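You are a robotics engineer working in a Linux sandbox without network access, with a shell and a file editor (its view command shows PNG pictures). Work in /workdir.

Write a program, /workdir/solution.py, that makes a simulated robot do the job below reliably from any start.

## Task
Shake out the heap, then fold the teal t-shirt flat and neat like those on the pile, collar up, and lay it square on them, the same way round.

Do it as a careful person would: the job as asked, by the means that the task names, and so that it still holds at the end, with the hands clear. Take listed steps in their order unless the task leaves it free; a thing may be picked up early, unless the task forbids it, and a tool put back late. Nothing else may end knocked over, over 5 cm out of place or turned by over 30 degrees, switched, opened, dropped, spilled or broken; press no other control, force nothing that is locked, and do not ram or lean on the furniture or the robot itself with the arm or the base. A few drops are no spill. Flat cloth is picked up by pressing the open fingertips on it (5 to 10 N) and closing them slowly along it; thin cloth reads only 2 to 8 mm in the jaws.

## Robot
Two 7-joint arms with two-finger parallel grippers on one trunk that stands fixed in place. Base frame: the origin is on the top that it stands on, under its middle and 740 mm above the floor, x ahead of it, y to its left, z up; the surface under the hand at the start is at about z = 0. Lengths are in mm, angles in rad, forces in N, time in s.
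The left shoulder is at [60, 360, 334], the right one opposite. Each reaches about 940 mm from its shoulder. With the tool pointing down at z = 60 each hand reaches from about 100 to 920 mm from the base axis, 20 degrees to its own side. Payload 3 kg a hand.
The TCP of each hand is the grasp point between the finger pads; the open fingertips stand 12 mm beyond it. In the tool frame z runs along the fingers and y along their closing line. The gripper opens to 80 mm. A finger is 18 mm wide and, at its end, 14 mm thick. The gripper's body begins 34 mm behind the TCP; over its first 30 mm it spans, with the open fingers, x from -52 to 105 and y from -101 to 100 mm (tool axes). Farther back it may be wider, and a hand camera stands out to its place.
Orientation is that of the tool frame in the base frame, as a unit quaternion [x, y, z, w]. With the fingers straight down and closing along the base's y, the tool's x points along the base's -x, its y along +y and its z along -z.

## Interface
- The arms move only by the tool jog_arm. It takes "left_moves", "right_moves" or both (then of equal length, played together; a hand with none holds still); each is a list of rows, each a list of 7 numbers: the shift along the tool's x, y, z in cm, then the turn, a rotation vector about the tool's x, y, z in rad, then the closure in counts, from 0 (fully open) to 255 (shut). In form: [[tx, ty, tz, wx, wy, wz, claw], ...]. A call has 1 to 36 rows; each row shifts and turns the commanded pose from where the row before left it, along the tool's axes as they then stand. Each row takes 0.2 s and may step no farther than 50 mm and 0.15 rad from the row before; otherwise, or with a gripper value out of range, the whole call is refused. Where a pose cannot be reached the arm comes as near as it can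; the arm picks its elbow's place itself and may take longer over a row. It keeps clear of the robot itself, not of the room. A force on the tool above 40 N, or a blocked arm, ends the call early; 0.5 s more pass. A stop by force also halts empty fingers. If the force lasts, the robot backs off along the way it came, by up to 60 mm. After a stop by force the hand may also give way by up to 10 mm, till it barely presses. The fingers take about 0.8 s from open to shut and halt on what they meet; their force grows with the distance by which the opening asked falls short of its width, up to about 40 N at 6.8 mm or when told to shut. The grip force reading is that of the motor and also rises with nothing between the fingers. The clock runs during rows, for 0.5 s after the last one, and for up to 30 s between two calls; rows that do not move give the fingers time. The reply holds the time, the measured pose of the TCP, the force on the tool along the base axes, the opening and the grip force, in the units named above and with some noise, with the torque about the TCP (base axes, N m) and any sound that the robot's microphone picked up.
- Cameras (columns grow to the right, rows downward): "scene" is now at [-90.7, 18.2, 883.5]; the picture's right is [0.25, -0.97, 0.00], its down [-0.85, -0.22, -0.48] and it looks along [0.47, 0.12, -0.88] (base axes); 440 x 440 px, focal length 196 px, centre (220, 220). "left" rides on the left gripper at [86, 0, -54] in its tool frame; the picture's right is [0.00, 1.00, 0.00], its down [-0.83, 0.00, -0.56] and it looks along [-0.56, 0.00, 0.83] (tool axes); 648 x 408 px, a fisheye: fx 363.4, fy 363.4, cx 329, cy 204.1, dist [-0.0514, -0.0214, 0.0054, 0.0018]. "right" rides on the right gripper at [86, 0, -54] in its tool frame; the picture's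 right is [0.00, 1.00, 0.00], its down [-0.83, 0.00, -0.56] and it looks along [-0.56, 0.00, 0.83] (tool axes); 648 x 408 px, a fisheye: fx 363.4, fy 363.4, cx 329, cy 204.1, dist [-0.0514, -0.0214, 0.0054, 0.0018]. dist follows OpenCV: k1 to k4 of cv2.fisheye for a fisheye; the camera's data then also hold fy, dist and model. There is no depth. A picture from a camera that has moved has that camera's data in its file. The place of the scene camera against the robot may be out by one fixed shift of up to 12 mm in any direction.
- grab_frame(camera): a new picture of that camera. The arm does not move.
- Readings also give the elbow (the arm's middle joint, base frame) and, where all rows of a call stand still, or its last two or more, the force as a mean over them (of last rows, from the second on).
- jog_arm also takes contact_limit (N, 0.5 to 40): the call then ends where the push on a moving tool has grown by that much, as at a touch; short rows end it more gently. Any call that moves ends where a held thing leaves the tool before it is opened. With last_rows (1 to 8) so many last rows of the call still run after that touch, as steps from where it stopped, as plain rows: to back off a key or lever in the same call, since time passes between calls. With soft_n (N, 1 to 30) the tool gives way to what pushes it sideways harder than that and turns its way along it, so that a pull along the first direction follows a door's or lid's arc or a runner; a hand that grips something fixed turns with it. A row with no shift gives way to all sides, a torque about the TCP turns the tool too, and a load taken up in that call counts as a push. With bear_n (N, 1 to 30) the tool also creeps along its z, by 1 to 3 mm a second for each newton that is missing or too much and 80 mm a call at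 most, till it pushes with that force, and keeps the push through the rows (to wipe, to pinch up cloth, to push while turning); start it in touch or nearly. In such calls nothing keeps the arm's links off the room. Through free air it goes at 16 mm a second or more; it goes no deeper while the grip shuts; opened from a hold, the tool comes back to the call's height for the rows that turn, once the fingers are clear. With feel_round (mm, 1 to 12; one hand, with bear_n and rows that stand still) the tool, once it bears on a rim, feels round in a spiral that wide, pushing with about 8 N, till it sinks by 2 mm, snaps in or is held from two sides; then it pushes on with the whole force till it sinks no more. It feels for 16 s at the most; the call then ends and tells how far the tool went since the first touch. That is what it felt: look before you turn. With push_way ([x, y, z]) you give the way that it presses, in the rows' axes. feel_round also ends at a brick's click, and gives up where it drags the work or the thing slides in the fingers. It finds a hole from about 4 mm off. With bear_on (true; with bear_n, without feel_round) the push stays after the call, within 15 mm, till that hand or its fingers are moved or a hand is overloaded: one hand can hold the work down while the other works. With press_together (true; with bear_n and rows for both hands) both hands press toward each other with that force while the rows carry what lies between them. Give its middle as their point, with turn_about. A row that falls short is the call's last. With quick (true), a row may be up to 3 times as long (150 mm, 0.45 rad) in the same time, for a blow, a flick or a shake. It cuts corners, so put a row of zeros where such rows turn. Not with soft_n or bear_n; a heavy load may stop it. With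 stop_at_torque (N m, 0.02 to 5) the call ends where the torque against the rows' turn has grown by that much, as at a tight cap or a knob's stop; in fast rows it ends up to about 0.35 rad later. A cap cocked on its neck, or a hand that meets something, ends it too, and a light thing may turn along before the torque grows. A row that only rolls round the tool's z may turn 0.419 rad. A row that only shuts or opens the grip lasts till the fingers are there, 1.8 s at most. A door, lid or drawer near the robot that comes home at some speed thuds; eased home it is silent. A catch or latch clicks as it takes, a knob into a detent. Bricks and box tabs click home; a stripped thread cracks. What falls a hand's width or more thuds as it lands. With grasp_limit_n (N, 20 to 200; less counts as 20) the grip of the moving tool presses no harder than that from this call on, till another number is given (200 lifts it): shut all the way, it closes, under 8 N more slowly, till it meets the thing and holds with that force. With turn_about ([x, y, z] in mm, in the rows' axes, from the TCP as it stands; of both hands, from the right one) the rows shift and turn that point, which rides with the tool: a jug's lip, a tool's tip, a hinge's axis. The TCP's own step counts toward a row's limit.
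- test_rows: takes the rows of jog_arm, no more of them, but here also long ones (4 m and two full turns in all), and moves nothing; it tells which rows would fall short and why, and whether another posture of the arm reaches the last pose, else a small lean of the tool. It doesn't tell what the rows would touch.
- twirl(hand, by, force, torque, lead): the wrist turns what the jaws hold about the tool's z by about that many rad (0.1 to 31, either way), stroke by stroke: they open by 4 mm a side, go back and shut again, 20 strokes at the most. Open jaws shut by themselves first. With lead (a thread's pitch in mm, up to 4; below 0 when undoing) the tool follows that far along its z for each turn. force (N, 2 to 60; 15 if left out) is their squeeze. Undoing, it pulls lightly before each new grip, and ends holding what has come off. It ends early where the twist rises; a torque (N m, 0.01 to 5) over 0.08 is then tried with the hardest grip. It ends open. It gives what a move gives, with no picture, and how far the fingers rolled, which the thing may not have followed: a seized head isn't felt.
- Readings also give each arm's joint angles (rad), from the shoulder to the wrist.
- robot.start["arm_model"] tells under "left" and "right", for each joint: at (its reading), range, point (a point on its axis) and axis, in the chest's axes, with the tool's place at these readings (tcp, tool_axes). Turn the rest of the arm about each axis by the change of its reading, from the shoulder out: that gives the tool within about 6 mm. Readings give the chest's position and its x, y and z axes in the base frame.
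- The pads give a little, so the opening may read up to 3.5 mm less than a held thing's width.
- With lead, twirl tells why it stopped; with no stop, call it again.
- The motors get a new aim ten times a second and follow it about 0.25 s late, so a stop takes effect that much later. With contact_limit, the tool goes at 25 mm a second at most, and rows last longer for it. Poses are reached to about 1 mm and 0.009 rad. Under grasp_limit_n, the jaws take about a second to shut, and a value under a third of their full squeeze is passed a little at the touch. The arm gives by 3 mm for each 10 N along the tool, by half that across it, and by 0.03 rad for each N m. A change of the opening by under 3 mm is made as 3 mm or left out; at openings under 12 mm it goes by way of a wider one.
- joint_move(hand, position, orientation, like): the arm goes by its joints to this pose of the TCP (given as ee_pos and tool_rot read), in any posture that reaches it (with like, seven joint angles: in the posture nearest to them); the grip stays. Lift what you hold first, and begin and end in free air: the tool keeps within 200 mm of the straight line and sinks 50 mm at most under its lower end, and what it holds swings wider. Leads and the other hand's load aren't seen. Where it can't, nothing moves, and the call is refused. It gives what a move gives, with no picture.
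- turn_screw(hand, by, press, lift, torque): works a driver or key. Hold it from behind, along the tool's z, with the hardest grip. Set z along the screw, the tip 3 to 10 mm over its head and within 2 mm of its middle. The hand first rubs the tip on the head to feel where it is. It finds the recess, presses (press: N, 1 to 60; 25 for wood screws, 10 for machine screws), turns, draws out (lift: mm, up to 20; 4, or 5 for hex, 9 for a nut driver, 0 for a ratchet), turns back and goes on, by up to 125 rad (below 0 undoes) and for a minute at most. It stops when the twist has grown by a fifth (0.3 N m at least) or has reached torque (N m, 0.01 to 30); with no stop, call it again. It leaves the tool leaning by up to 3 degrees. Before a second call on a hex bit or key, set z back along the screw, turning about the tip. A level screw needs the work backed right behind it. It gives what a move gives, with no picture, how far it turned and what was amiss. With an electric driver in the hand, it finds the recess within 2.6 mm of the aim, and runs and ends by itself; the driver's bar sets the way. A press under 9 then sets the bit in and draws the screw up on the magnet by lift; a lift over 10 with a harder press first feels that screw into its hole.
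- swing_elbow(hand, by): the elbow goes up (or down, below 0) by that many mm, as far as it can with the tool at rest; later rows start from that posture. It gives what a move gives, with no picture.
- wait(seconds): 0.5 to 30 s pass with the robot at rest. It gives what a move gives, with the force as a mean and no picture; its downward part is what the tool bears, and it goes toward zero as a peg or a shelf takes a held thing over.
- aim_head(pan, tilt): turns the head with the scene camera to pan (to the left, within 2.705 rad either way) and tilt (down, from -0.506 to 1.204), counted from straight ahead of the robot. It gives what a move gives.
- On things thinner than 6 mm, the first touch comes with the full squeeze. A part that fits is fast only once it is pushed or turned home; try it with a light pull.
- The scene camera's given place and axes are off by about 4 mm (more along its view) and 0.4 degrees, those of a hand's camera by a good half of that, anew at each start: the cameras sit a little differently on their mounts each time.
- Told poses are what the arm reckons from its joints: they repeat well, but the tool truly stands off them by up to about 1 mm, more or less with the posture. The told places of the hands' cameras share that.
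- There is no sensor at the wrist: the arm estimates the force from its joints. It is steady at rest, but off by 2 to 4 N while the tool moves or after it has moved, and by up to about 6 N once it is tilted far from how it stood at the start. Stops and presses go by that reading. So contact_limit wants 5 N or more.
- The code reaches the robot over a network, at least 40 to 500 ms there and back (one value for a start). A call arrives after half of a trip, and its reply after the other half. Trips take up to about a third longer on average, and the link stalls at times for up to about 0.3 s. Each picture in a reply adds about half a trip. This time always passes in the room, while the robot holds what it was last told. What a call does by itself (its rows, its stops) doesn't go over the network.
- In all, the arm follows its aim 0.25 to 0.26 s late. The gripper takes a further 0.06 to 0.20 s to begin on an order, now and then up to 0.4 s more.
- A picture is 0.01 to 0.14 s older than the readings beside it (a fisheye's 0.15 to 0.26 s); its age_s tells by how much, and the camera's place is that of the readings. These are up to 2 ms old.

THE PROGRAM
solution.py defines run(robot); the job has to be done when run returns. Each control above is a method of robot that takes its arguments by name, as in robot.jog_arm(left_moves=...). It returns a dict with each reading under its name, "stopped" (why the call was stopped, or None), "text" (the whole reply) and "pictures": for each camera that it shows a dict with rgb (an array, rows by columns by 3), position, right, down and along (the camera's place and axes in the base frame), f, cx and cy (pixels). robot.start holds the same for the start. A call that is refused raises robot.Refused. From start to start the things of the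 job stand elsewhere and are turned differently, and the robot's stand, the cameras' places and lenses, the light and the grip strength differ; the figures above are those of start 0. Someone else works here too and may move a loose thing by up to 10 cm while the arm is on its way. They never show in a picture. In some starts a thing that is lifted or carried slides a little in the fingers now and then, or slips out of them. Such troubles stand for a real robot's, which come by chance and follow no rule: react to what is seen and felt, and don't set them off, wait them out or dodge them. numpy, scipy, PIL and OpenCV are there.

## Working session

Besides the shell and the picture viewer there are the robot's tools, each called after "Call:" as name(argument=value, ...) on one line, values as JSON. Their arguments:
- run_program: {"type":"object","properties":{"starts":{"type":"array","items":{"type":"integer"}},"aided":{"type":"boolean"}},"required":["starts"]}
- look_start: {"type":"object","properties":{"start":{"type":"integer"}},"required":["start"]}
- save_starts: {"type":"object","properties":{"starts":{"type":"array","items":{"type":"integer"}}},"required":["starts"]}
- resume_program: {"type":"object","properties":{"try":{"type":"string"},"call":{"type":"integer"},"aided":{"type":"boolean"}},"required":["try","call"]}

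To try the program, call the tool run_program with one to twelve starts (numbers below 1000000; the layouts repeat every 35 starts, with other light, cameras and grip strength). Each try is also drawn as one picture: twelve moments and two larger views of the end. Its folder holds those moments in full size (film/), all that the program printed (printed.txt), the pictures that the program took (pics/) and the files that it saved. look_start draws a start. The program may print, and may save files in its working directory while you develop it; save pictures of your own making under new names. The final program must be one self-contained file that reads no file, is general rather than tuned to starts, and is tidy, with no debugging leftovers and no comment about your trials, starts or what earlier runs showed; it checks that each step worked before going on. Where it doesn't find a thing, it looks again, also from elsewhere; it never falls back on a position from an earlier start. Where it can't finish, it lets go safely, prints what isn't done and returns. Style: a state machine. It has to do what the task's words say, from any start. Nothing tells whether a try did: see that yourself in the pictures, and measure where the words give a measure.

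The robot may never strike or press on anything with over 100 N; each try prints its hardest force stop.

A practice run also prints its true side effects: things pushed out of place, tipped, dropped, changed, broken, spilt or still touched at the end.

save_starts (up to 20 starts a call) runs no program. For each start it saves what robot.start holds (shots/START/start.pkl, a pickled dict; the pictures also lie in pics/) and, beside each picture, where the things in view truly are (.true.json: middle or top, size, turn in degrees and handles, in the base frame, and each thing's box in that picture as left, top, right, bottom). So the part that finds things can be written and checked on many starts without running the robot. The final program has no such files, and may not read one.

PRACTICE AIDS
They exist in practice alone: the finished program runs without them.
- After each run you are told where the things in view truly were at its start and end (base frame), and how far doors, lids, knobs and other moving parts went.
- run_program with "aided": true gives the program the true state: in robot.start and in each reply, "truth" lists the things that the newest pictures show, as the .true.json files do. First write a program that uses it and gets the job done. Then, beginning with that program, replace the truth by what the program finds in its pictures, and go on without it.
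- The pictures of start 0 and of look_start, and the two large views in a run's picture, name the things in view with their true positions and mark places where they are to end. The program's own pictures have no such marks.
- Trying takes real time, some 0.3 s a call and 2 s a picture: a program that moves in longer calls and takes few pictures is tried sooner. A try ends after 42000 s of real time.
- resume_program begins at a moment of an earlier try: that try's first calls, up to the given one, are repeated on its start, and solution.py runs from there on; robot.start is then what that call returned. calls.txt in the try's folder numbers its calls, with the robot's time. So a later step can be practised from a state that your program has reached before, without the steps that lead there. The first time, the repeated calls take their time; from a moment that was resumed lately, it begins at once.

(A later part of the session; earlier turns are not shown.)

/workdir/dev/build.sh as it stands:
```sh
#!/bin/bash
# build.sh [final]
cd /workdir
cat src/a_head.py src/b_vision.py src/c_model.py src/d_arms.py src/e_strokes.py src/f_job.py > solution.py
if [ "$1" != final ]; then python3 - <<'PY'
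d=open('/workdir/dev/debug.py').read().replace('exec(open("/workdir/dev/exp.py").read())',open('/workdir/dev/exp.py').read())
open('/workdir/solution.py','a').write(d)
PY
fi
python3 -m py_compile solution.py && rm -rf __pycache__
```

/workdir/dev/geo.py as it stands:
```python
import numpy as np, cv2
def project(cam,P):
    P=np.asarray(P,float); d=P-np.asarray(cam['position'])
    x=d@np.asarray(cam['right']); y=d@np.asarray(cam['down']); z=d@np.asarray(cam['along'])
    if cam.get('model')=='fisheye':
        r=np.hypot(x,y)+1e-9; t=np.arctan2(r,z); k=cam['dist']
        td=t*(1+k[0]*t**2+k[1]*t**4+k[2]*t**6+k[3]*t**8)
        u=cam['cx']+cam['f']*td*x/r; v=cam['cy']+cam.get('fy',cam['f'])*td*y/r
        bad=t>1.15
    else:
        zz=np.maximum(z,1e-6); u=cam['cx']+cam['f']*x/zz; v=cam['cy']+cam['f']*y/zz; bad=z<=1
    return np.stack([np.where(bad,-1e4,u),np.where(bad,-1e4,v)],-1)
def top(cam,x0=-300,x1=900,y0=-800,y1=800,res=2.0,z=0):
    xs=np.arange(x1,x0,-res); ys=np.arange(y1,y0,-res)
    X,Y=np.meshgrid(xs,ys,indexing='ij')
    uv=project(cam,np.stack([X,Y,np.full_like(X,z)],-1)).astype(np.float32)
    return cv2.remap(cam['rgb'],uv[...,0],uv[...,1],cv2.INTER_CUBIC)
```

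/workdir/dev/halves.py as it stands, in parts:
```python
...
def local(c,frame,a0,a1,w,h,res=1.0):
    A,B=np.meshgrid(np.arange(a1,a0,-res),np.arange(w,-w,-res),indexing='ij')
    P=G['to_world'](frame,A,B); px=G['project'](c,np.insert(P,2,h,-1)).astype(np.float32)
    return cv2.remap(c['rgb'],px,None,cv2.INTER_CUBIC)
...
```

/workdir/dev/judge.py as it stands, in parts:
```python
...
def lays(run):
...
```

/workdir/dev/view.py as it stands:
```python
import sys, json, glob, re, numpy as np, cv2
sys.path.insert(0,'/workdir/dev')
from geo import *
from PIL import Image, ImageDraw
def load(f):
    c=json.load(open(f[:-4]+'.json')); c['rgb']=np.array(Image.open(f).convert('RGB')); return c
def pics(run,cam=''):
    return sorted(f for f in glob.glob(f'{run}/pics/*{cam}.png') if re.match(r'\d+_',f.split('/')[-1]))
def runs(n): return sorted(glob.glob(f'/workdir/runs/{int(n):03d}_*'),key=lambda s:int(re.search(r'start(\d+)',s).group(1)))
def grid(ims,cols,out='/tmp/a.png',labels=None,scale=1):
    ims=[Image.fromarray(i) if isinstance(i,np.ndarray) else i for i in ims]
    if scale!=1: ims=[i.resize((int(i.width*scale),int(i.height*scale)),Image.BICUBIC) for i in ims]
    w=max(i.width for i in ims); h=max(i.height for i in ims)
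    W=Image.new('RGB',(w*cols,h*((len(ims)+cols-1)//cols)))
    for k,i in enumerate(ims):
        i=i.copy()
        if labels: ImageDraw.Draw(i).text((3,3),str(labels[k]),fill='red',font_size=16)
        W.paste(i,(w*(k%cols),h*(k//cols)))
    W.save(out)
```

```bash
cd /workdir && cut -c1-400 /tmp/m1.txt; grep -E "STATE|TROUBLE|pile \[" /tmp/mock4/log.txt | cut -c1-45 | awk '/STATE/{s=$2" "$6} /TROUBLE/{print} /^   pile/{if($0!=p && substr($0,1,32)!=substr(p,1,32)) print s, $0; p=$0}'; grep -n -B12 -A3 "616, -76" /tmp/mock4/log.txt | cut -c1-220 | head -40; sed -n 1,140p src/c_model.py
```

```text
survey 0.0    pile [510.68 203.49   0.35] frame None Non
check_packet 157.3    pile [510.56 203.55   0.35] frame [ 635.46
bring_pile 165.2    pile [551.28  90.67   0.35] frame [ 635.46
check_packet 178.3    pile [550.2   90.63   0.35] frame [ 635.96
make_room 239.0    pile [507.65 203.3    0.35] frame [ 635.96
check_packet 405.9    pile [509.28 203.15   0.35] frame [ 627.77
bring_pile 413.4    pile [556.7   71.43   0.35] frame [ 627.77
check_packet 426.5    pile [555.12  71.06   0.35] frame [ 627.59
make_room 488.8    pile [504.86 202.53   0.35] frame [ 627.59
check_packet 656.0    pile [506.5  202.49   0.36] frame [ 634.99
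bring_pile 663.9    pile [548.39  90.04   0.35] frame [ 634.99
check_packet 677.0    pile [547.05  89.52   0.34] frame [ 634.99
return_pile 729.0    pile [509.33 203.44   0.35] frame [ 634.99
394-   hold [39.76] {'left': array([658.94,  42.6 ,  87.  ,  -1.22,   0.  ,   0.  ])}
395-   hold [39.17] {'right': array([658.94,  42.6 ,  87.  ,   1.92,   0.  ,   0.  ])}
396-   248 jog 18 real 0 t 485.0  ('l', [340, 540, 380], 80, [0, 0, 7], 'q', [-0.4, -0.7, -0.1, 2.6, -0.1, 1.3, -0.2]) ('r', [659, 43, 161], 80, [0, 0, 7], 'q', [0.5, 0.7, 0.1, 1.5, -0.1, 0.9, -1.3]) 
397-   249 test_rows every row is in reach
398-   250 jog 3 real 0 t 486.4  ('r', [659, 43, 91], 40, [0, 0, 7], 'q', [0.6, 0.8, 0.0, 1.5, -0.0, 0.9, -1.3]) 
399-   251 jog 36 real 0 t 486.4 stopped in row 3 (right hand): the force on the tool changed ('r', [659, 43, 86], 40, [0, 0, 7], 'q', [0.6, 0.8, 0.0, 1.5, -0.0, 0.9, -1.3]) 
400-   252 jog 8 real 0 t 488.8  ('r', [659, 43, 84], 3, [0, 0, 7], 'q', [0.6, 0.8, 0.0, 1.4, -0.0, 0.8, -1.3]) 
401-   pile [555.12  71.06   0.35] frame [ 627.59 -167.04    0.26] [181.]
402-STATE make_room call 252 t 488.8 real 61
403-   253 jog 1 real 0 t 489.8  ('l', [340, 540, 380], 80, [0, 0, 7], 'q', [-0.4, -0.7, -0.1, 2.6, -0.1, 1.3, -0.2]) 
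404-   chose [234.14 -10.12  -0.73] -10.5 {'right': array([658.9 ,  42.6 , 520.  ,   1.92,  -0.15,   0.58])}
405-   254 jog 19 real 0 t 494.4  ('r', [711, -362, 560], 3, [0, 0, 7], 'q', [0.1, 0.0, -0.1, 1.7, -0.0, 1.0, -1.3]) 
406:   255 jog 18 real 0 t 498.8  ('l', [616, -76, 170], 80, [0, 0, 7], 'q', [0.8, 1.2, -0.1, 0.5, -0.2, 1.9, -0.5]) 
407:   256 jog 5 real 0 t 500.6  ('l', [616, -76, 30], 80, [0, 0, 7], 'q', [0.8, 1.5, -0.1, 0.4, -0.2, 1.8, -0.5]) 
408:   257 jog 3 real 0 t 502.0  ('l', [616, -76, 16], 80, [0, 0, 7], 'q', [0.8, 1.5, -0.1, 0.3, -0.2, 1.8, -0.5]) 
409-   258 jog 15 real 0 t 505.8  ('l', [560, 80, 16], 80, [0, 0, 7], 'q', [0.6, 1.5, 0.3, 0.3, -0.6, 1.8, -0.5]) 
410-   259 jog 7 real 0 t 508.0  ('l', [574, 42, 170], 80, [0, 0, 7], 'q', [0.5, 1.4, 1.4, 0.3, -1.6, 2.2, -0.5]) 
411-   260 jog 10 real 0 t 510.8  ('l', [587, 203, 364], 80, [0, 0, 7], 'q', [0.0, 1.2, 2.0, 0.3, -1.6, 2.5, 0.5]) 


# ---------------------------------------------------------------- what the arms can do
# A pose is (x, y, z, yaw, lean, roll). With all angles 0 the fingers point down and close along y;
# lean tilts the tool about its closing line, camera upward, and roll tilts it across that line.

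SHOULDER = {hand: np.array([60.0, 360.0 * SIDE[hand], 334.0]) for hand in HANDS}
UPPER_ARM, FOREARM, WRIST_OFFSET, WRIST_TO_TCP = 327, 393, 88, 207
WRIST_REACH = (212, 715)
NEAREST_PRESS = 250  # nearer to its shoulder than this, an arm is too stiff to press gently
TWIST_RANGE = (-2.07, 3.64)
COLUMNS = ((0, 0, 450, 38), (60, 360, 334, 72), (60, -360, 334, 72))  # post and shoulders: x, y, top, radius
LEANS = (0.0, 0.2, 0.4, -0.17, -0.35)
HAND_BALLS = np.array([[0, 0, -145, 48], [0, 0, -95, 48], [0, 68, -66, 42], [0, -68, -66, 42],
                       [78, 0, -62, 36], [0, 0, -12, 28]], float)
BALL_RADII = np.r_[75, 72, 62, 58, 58, 56, 50, HAND_BALLS[:, 3]]
BALL_SWING = np.r_[0, 0, 30, 75, 115, 75, 0, np.zeros(len(HAND_BALLS))]
HAND_UNDERSIDE = np.array([[0, 100, -34], [0, -100, -34], [-45, 0, -34], [100, 0, -34], [0, 30, 10], [0, -30, 10]], float)
CAMERA_MOUNT = np.array([86, 0, -54.0])
ENOUGH = 40
ALIKE = (30, 30, 30, 0.2, 0.1, 0.1)  # poses that differ by less count as the same


def tool_axes(poses):
    """The tool's x, y and z in the base frame, as rows."""
    yaw, lean, roll = (np.asarray(poses, float)[..., i, None] for i in (3, 4, 5))
    ahead = np.concatenate([np.cos(yaw), np.sin(yaw), 0 * yaw], -1)
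    across = np.concatenate([-np.sin(yaw), np.cos(yaw), 0 * yaw], -1)
    up = np.array([0, 0, 1.0])
    x, z = up * np.sin(lean) - ahead * np.cos(lean), -ahead * np.sin(lean) - up * np.cos(lean)
    return np.stack([x, across * np.cos(roll) + z * np.sin(roll), z * np.cos(roll) - across * np.sin(roll)], -2)


def twist_of(hand, poses):
    """How far the last joint has the tool turned, counted toward the other arm."""
    return -SIDE[hand] * (poses[..., 3] - bearing(poses[..., :2] - SHOULDER[hand][:2]))


def arm_shape(hand, poses, obstacle):
    """Balls (x, y, z, radius) that cover the arm in these poses, and its slack to its limits in mm."""
    axes = tool_axes(poses)
    tcp, fingers, shoulder = poses[..., :3], axes[..., 2, :], SHOULDER[hand]
    flange = tcp - WRIST_TO_TCP * fingers
    out = flange - shoulder
    wrist = flange - WRIST_OFFSET * unit(out - (out * fingers).sum(-1, keepdims=True) * fingers)
    span = norm(wrist - shoulder)
    way = unit(wrist - shoulder)
    left = unit(np.cross([0, 0, 1.0], out))
    along = np.clip((span ** 2 + UPPER_ARM ** 2 - FOREARM ** 2) / (2 * span), -UPPER_ARM, UPPER_ARM)[..., None]
    elbow = shoulder + along * way + np.sqrt(UPPER_ARM ** 2 - along ** 2) * np.cross(way, left)
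    bulge = -SIDE[hand] * left
    links = [shoulder + 0 * elbow, elbow, 0.67 * elbow + 0.33 * wrist, 0.33 * elbow + 0.67 * wrist + 40 * bulge,
             wrist, wrist + 72 * bulge, flange]
    centres = np.concatenate([np.stack(links, -2), tcp[..., None, :] + HAND_BALLS[:, :3] @ axes], -2)
    # The forearm swings wide where the wrist is nearly straight and the hand tilted, or the elbow tightly bent.
    bend = (np.cross(unit(wrist - elbow), fingers) * left).sum(-1)
    swing = np.arctan2(abs((fingers * left).sum(-1)) + 0.02, bend - 0.03)
    radii = BALL_RADII + np.clip(np.maximum(swing - 0.2, (218 - span) / 10), 0, 1)[..., None] * BALL_SWING
    twist = twist_of(hand, poses)
    limits = [2 * (span - WRIST_REACH[0]), 2 * (WRIST_REACH[1] - span), 35 * (2.3 - swing),
              norm(tcp[..., :2] - shoulder[:2]) + np.maximum(tcp[..., 2] - 25, 0) - NEAREST_PRESS,
              200 * (twist - TWIST_RANGE[0]), 200 * (TWIST_RANGE[1] - twist),
              obstacle(tcp[..., None, :] + HAND_UNDERSIDE @ axes).min(-1)]
    for x, y, top, radius in COLUMNS:
        away = np.hypot(norm(centres[..., :2] - (x, y)), np.maximum(centres[..., 2] - top, 0)) - radii - radius
        limits.append(away[..., len(links) - 1 if (x, y) == tuple(shoulder[:2]) else 1:].min(-1))
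    return np.concatenate([centres, radii[..., None]], -1), np.min(limits, 0)


def clearance(balls, others):
    here, there = balls[..., :3], others[..., :3]
    squares = (here ** 2).sum(-1)[..., :, None] + (there ** 2).sum(-1)[..., None, :] - 2 * here @ there.swapaxes(-1, -2)
    return (np.sqrt(np.maximum(squares, 0)) - balls[..., :, None, 3] - others[..., None, :, 3]).min((-1, -2))


def stroke(*stops):
    """Way points of one grip, each given as (place, height, direction of the closing line).

    A way point's last number, at first 0, turns the fingertips to the left of that direction.
    """
    rows = [np.stack(np.broadcast_arrays(place[..., 0], place[..., 1], height, closing, 0), -1) for place, height, closing in stops]
    return np.stack(np.broadcast_arrays(*rows), -2)


def ways_to_hold(hand, path, turns, obstacle, held):
    """Each way of turning and leaning the hand along a stroke, as (poses, balls, slack, cost)."""
    # High up and far out, the fingers point outward to reach farther.
    out = path[..., :3] + (0, 0, WRIST_TO_TCP) - SHOULDER[hand]
    tilt = np.clip((norm(out) - 680) / 200, 0, 0.6) * np.clip((path[..., 2] - 120) / 150, 0, 1)
    # Near its shoulder, a hand that leaned back would straighten the wrist.
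    far_out = np.clip((norm(out[..., :2]) - 380) / 100, 0, 1)
    for turn in turns:
        yaw = path[..., 3] + turn - np.pi / 2
        if held is None:
            twists = twist_of(hand, np.concatenate([path[..., :3], yaw[..., None]], -1))
            off_middle = -SIDE[hand] * ((twists.max(-1) + twists.min(-1)) / 2 - np.mean(TWIST_RANGE))
            half_turns = [-np.floor(off_middle / np.pi) - more for more in (0, 1)]
        else:
            half_turns = [np.round((held[3] - yaw[..., 0]) / np.pi)]
        for half_turn, lean in itertools.product(half_turns, LEANS):
            turned = yaw + np.pi * half_turn[..., None]
            leans = lean + path[..., 4] * np.cos(turned - yaw) if path[..., 4].any() else np.maximum(lean, lean * far_out)
            tilts = leans[..., None] * (1, 0) - tilt[..., None] * heading(bearing(out) - turned)
            poses = np.concatenate([path[..., :3], turned[..., None], tilts], -1)
            balls, slack = arm_shape(hand, poses, obstacle)
            cost = 12 * abs(lean) + 25 * abs(turn) + abs(twist_of(hand, poses) - 0.5).mean(-1)
            cost -= 40 * np.minimum(leans + 0.5 * far_out, 0).min(-1)
            yield poses, balls, np.minimum(slack.min(-1), ENOUGH), cost


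def best_hold(paths, obstacle, turns=None, hands=None, held=None, shunned=()):
    """The best hands, turns and leans for strokes that are played together, for many candidates.

    Gives a score for each candidate (about the least slack in mm) and each hand's poses, which
    are NaN for a hand that takes no part. turns lists for each stroke by what angles its closing
    line may be changed; held gives the present poses of hands that already hold the cloth;
    shunned lists pinches that have failed, each as the hands' poses.
    """
    best = np.full(len(paths[0]), -np.inf)
    chosen = {hand: np.full(paths[0].shape[:-1] + (6,), np.nan) for hand in HANDS}
    for order in [hands] if hands else itertools.permutations(HANDS, len(paths)):
        options = [list(ways_to_hold(hand, path, free, obstacle, held[hand] if held else None))
                   for hand, path, free in zip(order, paths, turns or [[0]] * 2)]
        for choice in itertools.product(*options):
            poses, balls, slacks, costs = zip(*choice)
            cost = sum(costs)
            for pinch, (hand, way) in itertools.product(shunned, zip(order, poses)):
                cost = cost + 12 * (abs(way[:, 1] - pinch.get(hand, np.inf)) < ALIKE).all(-1)
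            score = np.min(slacks, 0) - cost
            hopeful = np.flatnonzero(score > best)
            if len(order) == 2 and len(hopeful):
                apart = clearance(balls[0][hopeful], balls[1][hopeful]).min(-1)
                score[hopeful] = np.minimum(score[hopeful], apart - cost[hopeful])
            better = score > best
            best[better] = score[better]
            for hand in HANDS:
                chosen[hand][better] = poses[order.index(hand)][better] if hand in order else np.nan
    return best, chosen
```

```bash
cd /workdir && sleep 20; cut -c1-300 /tmp/m1.txt; grep -c Traceback /tmp/mock{12,2,4,23}/log.txt; grep STATE /tmp/mock2/log.txt | tail -2; pkill -f dev/mock.py; dev/build.sh final && cp -r src dev/src_044 && diff -r dev/src_042 src; tail -12 solution.py
```

```text
12: pick_up make_room spread turn_over fold_side fold_side fold_half carry return_pile return_pile
2: pick_up make_room spread turn_over fold_side fold_side fold_half carry take_off make_room spread turn_over fold_side fold_side fold_half carry take_off make_room spread turn_over fold_side fold_side fold_half carry return_pile return_pile
/tmp/mock12/log.txt:0
/tmp/mock2/log.txt:0
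/tmp/mock4/log.txt:0
/tmp/mock23/log.txt:0
STATE return_pile call 378 t 681.8 real 90
STATE return_pile call 385 t 701.9 real 90
diff -r dev/src_042/a_head.py src/a_head.py
48a49
> BOARD_TURN = -0.025
50,52c51,53
< MOST_STEPS = 260
< MOST_TROUBLES = 18
< LEEWAYS = ((21, 16), (22, 18), (23, 20), (25, 22))  # how far along and across the pile each laying may be off
---
> MOST_STEPS = 130
> MOST_TROUBLES = 14
> LEEWAYS = ((23, 19), (25, 22), (25, 25))  # how far along and across the pile each laying may be off
119c120
<     return np.r_[to_world(pile, *BOARD_MIDDLE), pile[2]]
---
>     return np.r_[to_world(pile, *BOARD_MIDDLE), pile[2] + BOARD_TURN]
diff -r dev/src_042/d_arms.py src/d_arms.py
146c146
<         """The elbows wander sideways from move to move; set them upright again."""
---
>         """The elbows wander sideways from move to move; set them upright again and let the arms come to rest."""
149a150
>                 self.robot.wait(seconds=0.5)
diff -r dev/src_042/e_strokes.py src/e_strokes.py
117c117
<     distance, aside = to_frame(pile + turn, goal[:2])
---
>     distance, aside = to_frame(np.r_[pile[:2], board[2]], goal[:2])
diff -r dev/src_042/f_job.py src/f_job.py
173a174
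>         piles[1:, 2] = (self.pile if self.home is None else self.home)[2]
387a389,391
>         def room_for(frames):  # the hand ends over the table too, in case the shirt hangs short
>             return self.fit(frames, LINE_OUTLINE) + np.minimum(self.room_at(to_world(frames, 400, 0)) - 90, 0) / 4
> 
396,397c400
<         frames, _ = search(lambda frames: self.fit(frames, LINE_OUTLINE), arms_for,
<                            SIDE[hand] * np.pi / 2 + np.radians(np.arange(-60, 61, 15)))
---
>         frames, _ = search(room_for, arms_for, SIDE[hand] * np.pi / 2 + np.radians(np.arange(-60, 61, 15)))
                break
        return state is None


def run(robot):
    job = Job(robot)
    if not job.work(job.survey, MOST_STEPS, MOST_TROUBLES):
        job.work(job.give_up, 8, 2)
    if job.missing:
        print(f"Not done: {job.missing}. Last trouble: {job.trouble}.")
    if job.home is not None:
        print("Not done: the pile's board is not back in its place.")
```

Call:
run_program(starts=[468,469,470,471,472,473,474,475,476,477,478,479])

```text
start 468: the program ran to its end; ended at 878 s after 268 calls; force stops 1, the hardest at 47 N; side effects: none; picture: runs/044_start468/film.png
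truly, at the start (base frame, mm): teal t-shirt middle [316.0, 87.0, 32.0], its own corners (two of the hem, then the upper outer ends) [[390.0, 59.0, 1.0], [320.0, 81.0, 1.0], [310.0, 197.0, 1.0], [335.0, -6.0, 1.0]], the middle of its top edge [248.0, 141.0, 5.0], 21% lying open; folded teal t-shirt middle [370.0, 406.0, 40.0], turned 94.0 degrees; folded teal t-shirt middle [358.0, 399.0, 19.0], turned 91.0 degrees; shirt board middle [377.0, 401.0, 5.0], turned 93.0 degrees
truly, at the end (base frame, mm): teal t-shirt middle [396.0, 395.0, 65.0], its own corners (two of the hem, then the upper outer ends) [[304.0, 329.0, 55.0], [326.0, 434.0, 60.0], [373.0, 393.0, 70.0], [360.0, 424.0, 64.0]], the middle of its top edge [285.0, 390.0, 52.0], 27% lying open; folded teal t-shirt middle [379.0, 394.0, 40.0], turned 95.0 degrees; folded teal t-shirt middle [367.0, 386.0, 19.0], turned 93.0 degrees; shirt board middle [386.0, 390.0, 5.0], turned 94.0 degrees

start 469: the program ran to its end; ended at 396 s after 132 calls; force stops 0; side effects: none; picture: runs/044_start469/film.png
truly, at the start (base frame, mm): teal t-shirt middle [539.0, 118.0, 32.0], its own corners (two of the hem, then the upper outer ends) [[613.0, 90.0, 1.0], [543.0, 112.0, 1.0], [533.0, 228.0, 1.0], [557.0, 25.0, 1.0]], the middle of its top edge [471.0, 172.0, 5.0], 20% lying open; folded teal t-shirt middle [527.0, 481.0, 40.0], turned 90.0 degrees; folded teal t-shirt middle [517.0, 478.0, 19.0], turned 88.0 degrees; shirt board middle [534.0, 476.0, 5.0], turned 89.0 degrees
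truly, at the end (base frame, mm): teal t-shirt middle [541.0, 472.0, 65.0], its own corners (two of the hem, then the upper outer ends) [[466.0, 431.0, 55.0], [487.0, 520.0, 67.0], [485.0, 464.0, 69.0], [505.0, 508.0, 59.0]], the middle of its top edge [423.0, 458.0, 52.0], 28% lying open; folded teal t-shirt middle [526.0, 473.0, 40.0], turned 91.0 degrees; folded teal t-shirt middle [516.0, 469.0, 19.0], turned 88.0 degrees; shirt board middle [533.0, 469.0, 5.0], turned 90.0 degrees

start 470: the program ran to its end; ended at 570 s after 200 calls; force stops 0; side effects: none; picture: runs/044_start470/film.png
truly, at the start (base frame, mm): teal t-shirt middle [405.0, 55.0, 32.0], its own corners (two of the hem, then the upper outer ends) [[476.0, 91.0, 1.0], [413.0, 55.0, 1.0], [320.0, 126.0, 1.0], [486.0, 7.0, 1.0]], the middle of its top edge [319.0, 42.0, 5.0], 20% lying open; folded teal t-shirt middle [428.0, 483.0, 40.0], turned 101.0 degrees; folded teal t-shirt middle [417.0, 471.0, 19.0], turned 99.0 degrees; shirt board middle [436.0, 479.0, 5.0], turned 100.0 degrees
truly, at the end (base frame, mm): teal t-shirt middle [447.0, 488.0, 66.0], its own corners (two of the hem, then the upper outer ends) [[372.0, 425.0, 54.0], [377.0, 529.0, 64.0], [417.0, 464.0, 72.0], [405.0, 522.0, 70.0]], the middle of its top edge [327.0, 461.0, 53.0], 28% lying open; folded teal t-shirt middle [429.0, 475.0, 19.0], turned 98.0 degrees; shirt board middle [447.0, 484.0, 5.0], turned 100.0 degrees

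start 471: the program ran to its end; ended at 396 s after 132 calls; force stops 0; side effects: none; picture: runs/044_start471/film.png
truly, at the start (base frame, mm): teal t-shirt middle [454.0, -10.0, 32.0], its own corners (two of the hem, then the upper outer ends) [[533.0, -20.0, 1.0], [460.0, -14.0, 1.0], [424.0, 97.0, 1.0], [494.0, -95.0, 1.0]], the middle of its top edge [376.0, 28.0, 5.0], 21% lying open; folded teal t-shirt middle [501.0, 433.0, 40.0], turned 86.0 degrees; folded teal t-shirt middle [491.0, 433.0, 19.0], turned 84.0 degrees; shirt board middle [508.0, 427.0, 5.0], turned 85.0 degrees
truly, at the end (base frame, mm): teal t-shirt middle [525.0, 435.0, 66.0], its own corners (two of the hem, then the upper outer ends) [[459.0, 433.0, 60.0], [468.0, 476.0, 63.0], [482.0, 407.0, 76.0], [491.0, 444.0, 68.0]], the middle of its top edge [409.0, 447.0, 52.0], 27% lying open; folded teal t-shirt middle [506.0, 435.0, 40.0], turned 86.0 degrees; folded teal t-shirt middle [496.0, 435.0, 19.0], turned 84.0 degrees; shirt board middle [513.0, 429.0, 5.0], turned 85.0 degrees

start 472: the program ran to its end; ended at 826 s after 292 calls; force stops 0; side effects: none; picture: runs/044_start472/film.png
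truly, at the start (base frame, mm): teal t-shirt middle [504.0, 124.0, 32.0], its own corners (two of the hem, then the upper outer ends) [[582.0, 140.0, 1.0], [512.0, 122.0, 1.0], [442.0, 215.0, 1.0], [569.0, 56.0, 1.0]], the middle of its top edge [418.0, 135.0, 5.0], 21% lying open; folded teal t-shirt middle [547.0, 508.0, 40.0], turned 94.0 degrees; folded teal t-shirt middle [535.0, 501.0, 19.0], turned 91.0 degrees; shirt board middle [554.0, 503.0, 5.0], turned 92.0 degrees
truly, at the end (base frame, mm): teal t-shirt middle [579.0, 500.0, 65.0], its own corners (two of the hem, then the upper outer ends) [[490.0, 445.0, 58.0], [477.0, 525.0, 55.0], [553.0, 448.0, 65.0], [542.0, 536.0, 65.0]], the middle of its top edge [466.0, 493.0, 52.0], 25% lying open; folded teal t-shirt middle [551.0, 504.0, 40.0], turned 92.0 degrees; folded teal t-shirt middle [541.0, 499.0, 19.0], turned 89.0 degrees; shirt board middle [558.0, 499.0, 5.0], turned 91.0 degrees

start 473: the program ran to its end; ended at 1568 s after 498 calls; force stops 0; side effects: none; picture: runs/044_start473/film.png
truly, at the start (base frame, mm): teal t-shirt middle [404.0, -36.0, 32.0], its own corners (two of the hem, then the upper outer ends) [[476.0, -2.0, 1.0], [411.0, -37.0, 1.0], [321.0, 38.0, 1.0], [483.0, -87.0, 1.0]], the middle of its top edge [317.0, -46.0, 5.0], 21% lying open; folded teal t-shirt middle [435.0, 348.0, 40.0], turned 96.0 degrees; folded teal t-shirt middle [424.0, 339.0, 19.0], turned 94.0 degrees; shirt board middle [443.0, 344.0, 5.0], turned 95.0 degrees
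truly, at the end (base frame, mm): teal t-shirt middle [461.0, 347.0, 65.0], its own corners (two of the hem, then the upper outer ends) [[370.0, 279.0, 55.0], [381.0, 368.0, 59.0], [429.0, 290.0, 72.0], [413.0, 378.0, 73.0]], the middle of its top edge [351.0, 339.0, 52.0], 27% lying open; folded teal t-shirt middle [440.0, 344.0, 40.0], turned 96.0 degrees; folded teal t-shirt middle [428.0, 335.0, 19.0], turned 94.0 degrees; shirt board middle [447.0, 340.0, 5.0], turned 95.0 degrees

start 474: the program ran to its end; ended at 400 s after 127 calls; force stops 0; side effects: none; picture: runs/044_start474/film.png
truly, at the start (base frame, mm): teal t-shirt middle [377.0, 191.0, 32.0], its own corners (two of the hem, then the upper outer ends) [[455.0, 175.0, 1.0], [382.0, 185.0, 1.0], [354.0, 299.0, 1.0], [411.0, 102.0, 1.0]], the middle of its top edge [301.0, 234.0, 5.0], 20% lying open; folded teal t-shirt middle [474.0, 510.0, 40.0], turned 93.0 degrees; folded teal t-shirt middle [463.0, 505.0, 19.0], turned 90.0 degrees; shirt board middle [481.0, 506.0, 5.0], turned 92.0 degrees
truly, at the end (base frame, mm): teal t-shirt middle [489.0, 506.0, 65.0], its own corners (two of the hem, then the upper outer ends) [[414.0, 471.0, 76.0], [407.0, 537.0, 55.0], [440.0, 462.0, 74.0], [443.0, 537.0, 68.0]], the middle of its top edge [374.0, 494.0, 52.0], 27% lying open; folded teal t-shirt middle [476.0, 505.0, 40.0], turned 93.0 degrees; folded teal t-shirt middle [464.0, 499.0, 19.0], turned 91.0 degrees; shirt board middle [483.0, 501.0, 5.0], turned 92.0 degrees

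start 475: the program ran to its end; ended at 372 s after 110 calls; force stops 1, the hardest at 40 N; side effects: none; picture: runs/044_start475/film.png
truly, at the start (base frame, mm): teal t-shirt middle [499.0, -177.0, 32.0], its own corners (two of the hem, then the upper outer ends) [[571.0, -144.0, 1.0], [506.0, -178.0, 1.0], [417.0, -103.0, 1.0], [578.0, -228.0, 1.0]], the middle of its top edge [412.0, -186.0, 5.0], 21% lying open; folded teal t-shirt middle [545.0, 165.0, 40.0], turned 94.0 degrees; folded teal t-shirt middle [533.0, 158.0, 19.0], turned 91.0 degrees; shirt board middle [552.0, 161.0, 5.0], turned 93.0 degrees
truly, at the end (base frame, mm): teal t-shirt middle [564.0, 164.0, 67.0], its own corners (two of the hem, then the upper outer ends) [[497.0, 128.0, 59.0], [507.0, 188.0, 53.0], [529.0, 149.0, 75.0], [514.0, 183.0, 59.0]], the middle of its top edge [447.0, 149.0, 52.0], 26% lying open

start 476: the program ran to its end; ended at 420 s after 133 calls; force stops 0; side effects: none; picture: runs/044_start476/film.png
truly, at the start (base frame, mm): teal t-shirt middle [294.0, 10.0, 32.0], its own corners (two of the hem, then the upper outer ends) [[358.0, -37.0, 1.0], [297.0, 3.0, 1.0], [319.0, 118.0, 1.0], [288.0, -84.0, 1.0]], the middle of its top edge [244.0, 81.0, 5.0], 21% lying open; folded teal t-shirt middle [555.0, 192.0, 40.0], turned 53.0 degrees; folded teal t-shirt middle [539.0, 192.0, 19.0], turned 51.0 degrees; shirt board middle [557.0, 184.0, 5.0], turned 52.0 degrees
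truly, at the end (base frame, mm): teal t-shirt middle [571.0, 179.0, 68.0], its own corners (two of the hem, then the upper outer ends) [[492.0, 203.0, 60.0], [542.0, 257.0, 56.0], [561.0, 203.0, 76.0], [558.0, 206.0, 57.0]], the middle of its top edge [472.0, 247.0, 52.0], 27% lying open

start 477: the program ran to its end; ended at 375 s after 124 calls; force stops 0; side effects: none; picture: runs/044_start477/film.png
truly, at the start (base frame, mm): teal t-shirt middle [379.0, 192.0, 32.0], its own corners (two of the hem, then the upper outer ends) [[458.0, 186.0, 1.0], [385.0, 188.0, 1.0], [343.0, 297.0, 1.0], [422.0, 108.0, 1.0]], the middle of its top edge [299.0, 226.0, 5.0], 21% lying open; folded teal t-shirt middle [415.0, 493.0, 40.0], turned 95.0 degrees; folded teal t-shirt middle [403.0, 485.0, 19.0], turned 93.0 degrees; shirt board middle [423.0, 489.0, 5.0], turned 94.0 degrees
truly, at the end (base frame, mm): teal t-shirt middle [459.0, 489.0, 65.0], its own corners (two of the hem, then the upper outer ends) [[387.0, 464.0, 60.0], [380.0, 529.0, 56.0], [423.0, 438.0, 70.0], [416.0, 514.0, 57.0]], the middle of its top edge [334.0, 485.0, 52.0], 27% lying open; folded teal t-shirt middle [444.0, 489.0, 40.0], turned 95.0 degrees; folded teal t-shirt middle [432.0, 481.0, 19.0], turned 93.0 degrees; shirt board middle [451.0, 485.0, 5.0], turned 94.0 degrees

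start 478: the program ran to its end; ended at 414 s after 141 calls; force stops 0; side effects: none; picture: runs/044_start478/film.png
truly, at the start (base frame, mm): teal t-shirt middle [363.0, 94.0, 32.0], its own corners (two of the hem, then the upper outer ends) [[441.0, 109.0, 1.0], [370.0, 92.0, 1.0], [302.0, 186.0, 1.0], [427.0, 25.0, 1.0]], the middle of its top edge [277.0, 106.0, 5.0], 21% lying open; folded teal t-shirt middle [475.0, 467.0, 40.0], turned 104.0 degrees; folded teal t-shirt middle [465.0, 454.0, 19.0], turned 102.0 degrees; shirt board middle [483.0, 464.0, 5.0], turned 103.0 degrees
truly, at the end (base frame, mm): teal t-shirt middle [474.0, 466.0, 66.0], its own corners (two of the hem, then the upper outer ends) [[437.0, 408.0, 52.0], [384.0, 498.0, 53.0], [450.0, 437.0, 73.0], [418.0, 459.0, 54.0]], the middle of its top edge [355.0, 422.0, 52.0], 29% lying open; folded teal t-shirt middle [456.0, 461.0, 40.0], turned 112.0 degrees; folded teal t-shirt middle [448.0, 453.0, 19.0], turned 109.0 degrees; shirt board middle [464.0, 459.0, 5.0], turned 110.0 degrees

start 479: the program ran to its end; ended at 519 s after 159 calls; force stops 0; side effects: none; picture: runs/044_start479/film.png
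truly, at the start (base frame, mm): teal t-shirt middle [335.0, 14.0, 32.0], its own corners (two of the hem, then the upper outer ends) [[406.0, 50.0, 1.0], [343.0, 14.0, 1.0], [250.0, 85.0, 1.0], [416.0, -34.0, 1.0]], the middle of its top edge [249.0, 1.0, 5.0], 20% lying open; folded teal t-shirt middle [398.0, 372.0, 40.0], turned 81.0 degrees; folded teal t-shirt middle [389.0, 375.0, 19.0], turned 78.0 degrees; shirt board middle [404.0, 366.0, 5.0], turned 79.0 degrees
truly, at the end (base frame, mm): teal t-shirt middle [422.0, 363.0, 67.0], its own corners (two of the hem, then the upper outer ends) [[342.0, 348.0, 52.0], [349.0, 415.0, 53.0], [373.0, 351.0, 70.0], [400.0, 402.0, 72.0]], the middle of its top edge [308.0, 383.0, 52.0], 26% lying open; folded teal t-shirt middle [399.0, 372.0, 40.0], turned 81.0 degrees; folded teal t-shirt middle [389.0, 375.0, 19.0], turned 78.0 degrees; shirt board middle [404.0, 366.0, 5.0], turned 79.0 degrees
```

```bash
cd /workdir; grep -H . runs/044_*/printed.txt; timeout 400 python3 dev/judge.py 044
```

```text
468 calls 266 t 878.0 lays 1 
    along [-110.  119.] across [-97.  96.] print [-1.  5.] neck [-99.   1.] [-98.   7.] own neck [-99.  -1.]
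469 calls 132 t 395.7 lays 1 
    along [-121.  116.] across [-100.   92.] print [-4. -3.] neck [-102.  -18.] [-100.  -16.] own neck [-98.  -2.]
470 calls 200 t 569.9 lays 1 
    along [-127.  113.] across [-97.  92.] print [-13.  -8.] neck [-112.  -15.] [-110.  -10.] own neck [-99.  -3.]
471 calls 132 t 395.6 lays 1 
    along [-111.  121.] across [-97.  97.] print [-4.  3.] neck [-102.   -1.] [-98.   7.] own neck [-99.  -2.]
472 calls 292 t 826.4 lays 1 
    along [-110.  129.] across [-98.  92.] print [10. -0.] neck [-84. -17.] [-89.  -6.] own neck [-99.  -2.]
473 calls 498 t 1567.5 lays 1 
    along [-110.  126.] across [-99.  96.] print [ 7. 16.] neck [-90.   7.] [-91.  16.] own neck [-99.  -1.]
474 calls 127 t 399.9 lays 1 
    along [-120.  116.] across [-95.  96.] print [-9. -0.] neck [-106.  -13.] [-106.   -8.] own neck [-99.  -2.]
475 calls 110 t 371.9 lays 1 
    along [-113.  120.] across [-104.   92.] print [ 0. -4.] neck [-97. -16.] [-96. -11.] own neck [-99.  -2.]
476 calls 133 t 419.7 lays 1 
    along [-114.  120.] across [-92.  97.] print [-4. -6.] neck [-99.  -7.] [-101.   -1.] own neck [-100.   -1.]
477 calls 124 t 375.2 lays 1 
    along [-121.  118.] across [-94.  95.] print [-7. -2.] neck [-104.    2.] [-104.    5.] own neck [-100.   -1.]
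478 calls 141 t 414.0 lays 1 
    along [-120.  123.] across [-103.  100.] print [ -5. -11.] neck [-102.  -11.] [-102.   -9.] own neck [-100.   -2.]
479 calls 159 t 519.2 lays 1 
    along [-111.  130.] across [-98.  93.] print [ 9. -3.] neck [-88. -11.] [-89.  -2.] own neck [-99.  -1.]
```

View /tmp/a.png

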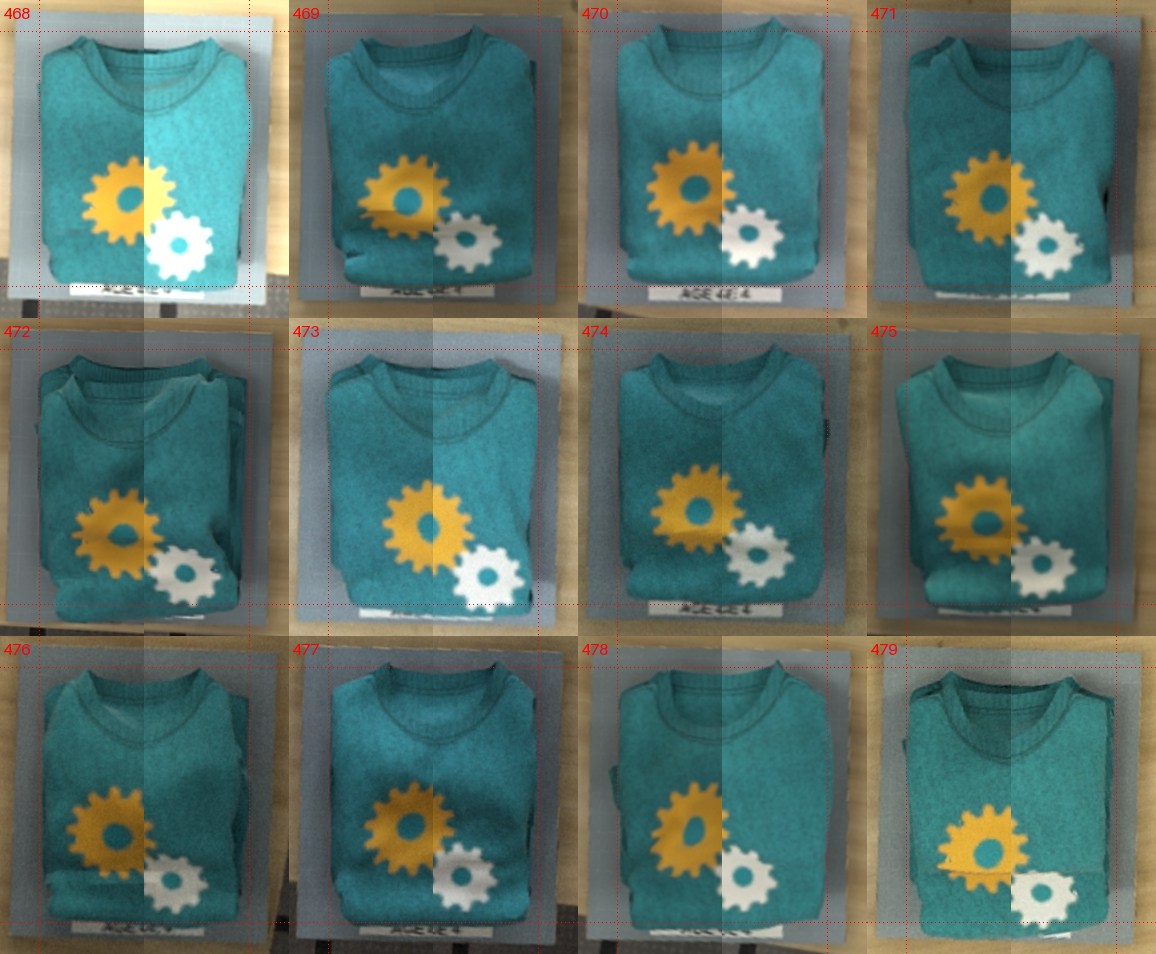

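```bash
cd /workdir && cat dev/film.py; cat > /tmp/close.py <<'E'
import sys; sys.path.insert(0,'/workdir/dev')
from judge import *
ims=[];lab=[]
for st in ('472','473','479'):
    P,s0,cs=lays(f'/workdir/runs/044_start{st}')[-1]; Q=P+(0,0,np.pi)
    for c in cs:
        im=local(c,Q,-143,143,130,62,0.55).copy()
        for x,col in ((-92,(255,0,0)),(92,(255,0,0)),(-67,(255,255,0)),(67,(255,255,0))): im[::4,int((130-x)/0.55)]=col
        for x,col in ((-111,(255,0,0)),(111,(255,0,0)),(86,(255,255,0)),(-136,(255,255,0))): im[int((143-x)/0.55),::4]=col
        ims.append(im); lab.append(st)
o=[0,2,4,1,3,5]
grid([ims[i] for i in o],3,labels=[lab[i] for i in o])
E
python3 /tmp/close.py; cp /tmp/a.png /tmp/close.png; python3 dev/film.py 044 473 0 1600; cp /tmp/a.png /tmp/f473.png
```

```text
"""film.py RUN START FROM TO: top views of the hand pictures of a try (no log needed)"""
import sys; sys.path.insert(0,'/workdir/dev')
from view import *
ims=[];lab=[]
for s in sys.argv[2].split(','):
    run=f'/workdir/runs/{sys.argv[1]}_start{s}'
    fs=sorted([f for f in pics(run) if not f.split('/')[-1].startswith('000')],key=lambda f:int(f.split('/')[-1].split('_')[0]))
    calls=[l.split() for l in open(run+'/calls.txt') if 'grab_frame' in l]
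    lo,hi=(map(float,sys.argv[3:5]) if sys.argv[3:] else (30,1e9))
    for i,(f,c) in enumerate(zip(fs,calls)):
        if 'scene' in f or not lo<=float(c[1])<=hi or (i+1<len(calls) and int(calls[i+1][0])<=int(c[0])+2): continue
        cam=load(f); p=cam['position']; ims.append(top(cam,p[0]-300,p[0]+300,p[1]-300,p[1]+300,res=4.6)); lab.append(f'{c[0]} {float(c[1]):.0f}s')
grid(ims,11,labels=lab)
```

View /tmp/close.png

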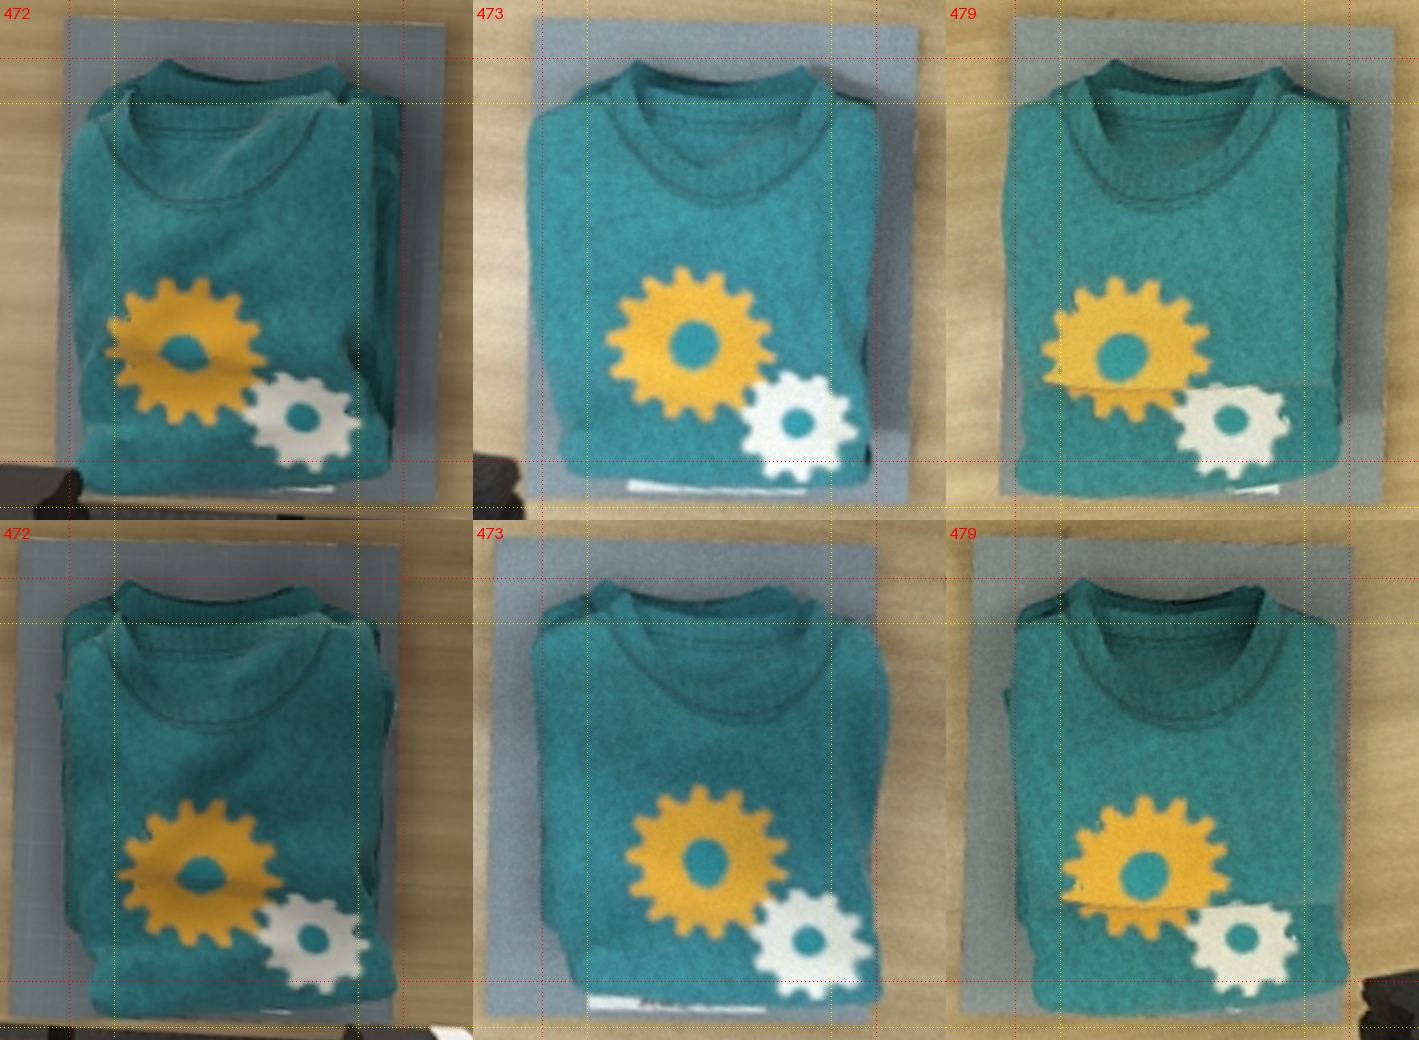

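View /tmp/f473.png

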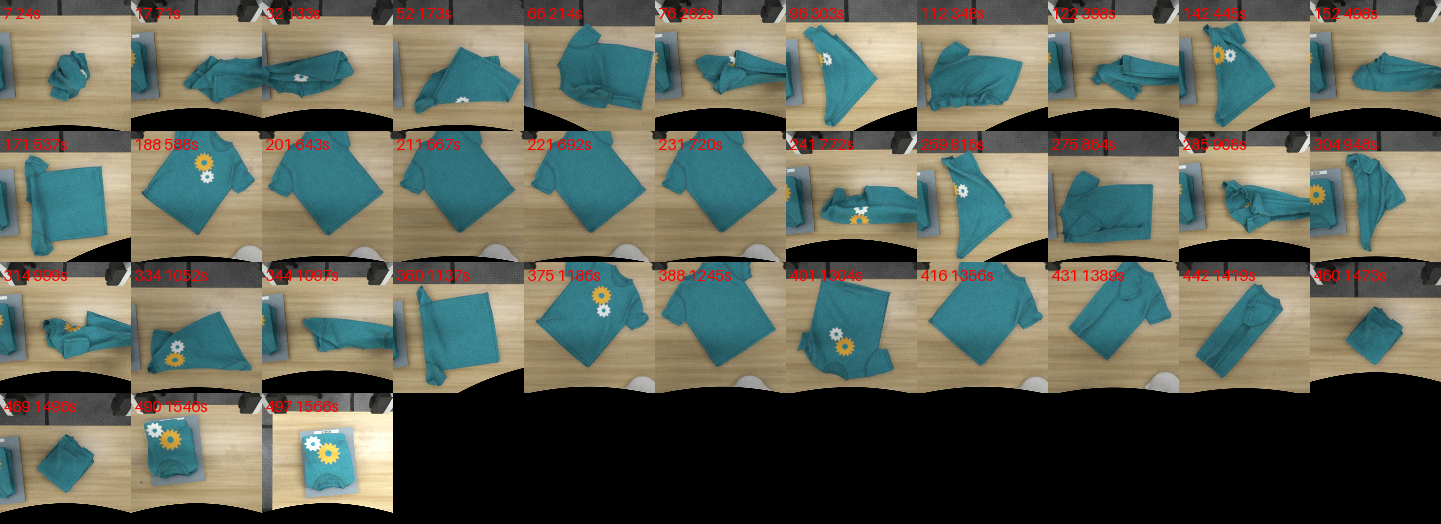

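```bash
cd /workdir && python3 dev/film.py 044 468,470,472,475,478,479 0 1600; cp /tmp/a.png /tmp/f2.png; cmp solution.py runs/044_start468/solution.py && echo same; grep -nE "open\(|pickle|import os|debug|TODO|start [0-9]|trial|layout" solution.py; grep -n "print(" solution.py; grep -n "#" solution.py | cut -c1-170; python3 -m pyflakes solution.py 2>&1 | head
```

```text
same
1603:        print(f"Not done: {job.missing}. Last trouble: {job.trouble}.")
1605:        print("Not done: the pile's board is not back in its place.")
35:# The shirt, lying flat. Its own frame starts in the middle of the hem and points to the collar.
39:NECKLINE = (56, 62)  # depth and half width
43:# The pile and its board. The pile's frame starts in its middle and points from the collar to the fold.
53:LEEWAYS = ((23, 19), (25, 22), (25, 25))  # how far along and across the pile each laying may be off
72:UNREADABLE = (ValueError, IndexError, cv2.error)  # raised where a picture lacks the part that is to be measured
75:# ---------------------------------------------------------------- plane geometry
123:# ---------------------------------------------------------------- pictures
346:# ---------------------------------------------------------------- what the arms can do
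347:# A pose is (x, y, z, yaw, lean, roll). With all angles 0 the fingers point down and close along y;
348:# lean tilts the tool about its closing line, camera upward, and roll tilts it across that line.
353:NEAREST_PRESS = 250  # nearer to its shoulder than this, an arm is too stiff to press gently
355:COLUMNS = ((0, 0, 450, 38), (60, 360, 334, 72), (60, -360, 334, 72))  # post and shoulders: x, y, top, radius
364:ALIKE = (30, 30, 30, 0.2, 0.1, 0.1)  # poses that differ by less count as the same
398:    # The forearm swings wide where the wrist is nearly straight and the hand tilted, or the elbow tightly bent.
430:    # High up and far out, the fingers point outward to reach farther.
433:    # Near its shoulder, a hand that leaned back would straighten the wrist.
498:# ---------------------------------------------------------------- moving the arms
502:LEAST_GRIP = 0.7   # shut fingers that read no more than this are empty
503:PRESS_DEPTH = 1.8  # aiming this far past the first touch presses with 5 to 8 N
718:# ---------------------------------------------------------------- strokes with the cloth
719:# Each takes an array of frames and gives, for each hand that it needs, the way points for every frame.
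721:PRESS = 16       # height of the TCP when the fingertips just meet flat cloth
722:CLEAR = 110      # height at which a hand is clear of it
723:TAKEN_UP = 13    # by so much a crease comes out nearer than half way between pinch and landing
724:MOST_SLANT = 0.4  # the fingertips can take the board along its edge by this share of their push
725:TOE_IN = 0.17     # fingertips that turn inward keep the side folds of the hanging shirt shut
728:LAYING = ((-150, 214), (-36, 122), (69, 42), (89, 26), (109, 51), (109, 116))  # the hands' way along and above the pile
730:FOLDED_SIDE = (0.022, 80)  # slope and half width at the hem: narrower there, as the lower half lies hidden
847:# ---------------------------------------------------------------- the job
848:# Outlines of one half of the shirt: (along, across, how far that point has to lie inside the table's edge).
861:        self.pile = None          # frame: its middle, pointing from the collar to the fold
862:        self.pile_print = None    # the middle of the print, in that frame
863:        self.home = None          # where the pile belongs, while its board is slid aside
864:        self.aside = None         # where the pile leaves room for folding
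865:        self.hands = HANDS        # the hand on the side away from the pile comes first
867:        self.places = None        # frames where the shirt can be folded, and their scores
868:        self.where = None         # about where the shirt is
869:        self.cloth = None         # the last look at it
870:        self.spread_at = None     # the frame at which it has just been spread
871:        self.frame = None         # its frame, once it lies flat
872:        self.brushed = []         # the sides whose sleeve has been brushed out
873:        self.folded = []          # the sides that are folded in
874:        self.packet = None        # frame and width of the folded shirt
875:        self.tip_way = 0.0        # the way in which the tip pointed that one hand holds
877:        self.shunned = []         # pinches after which something went wrong
881:    # ------------------------------------------------------------ looking
979:    # ------------------------------------------------------------ choosing places and hands
1106:    # ------------------------------------------------------------ moves that several states share
1180:    # ------------------------------------------------------------ states: shaking out
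1233:        def room_for(frames):  # the hand ends over the table too, in case the shirt hangs short
1271:        arms.release([holder])  # the shirt hung short, so this hand had it somewhere in the middle
1314:        twisted = turnovers and max(sleeves) < BODY_WIDTH / 2 - 5  # the seams are not at the sides
1348:        if notch > 31:  # it hung from collar and hem, folded lengthwise; the sleeves hang shorter than the hem
1354:        cuff = cloth.tip(0.25 * abs(across) - along)  # it hung from a cuff and the hem, and the other cuff lowest
1395:    # ------------------------------------------------------------ states: folding
1472:    # ------------------------------------------------------------ states: onto the pile
1499:        for sign in (1, -1):  # what droops over a side shows only from straight above that side
1547:    # ------------------------------------------------------------ states: when something goes wrong
python3.13: No module named pyflakes
```

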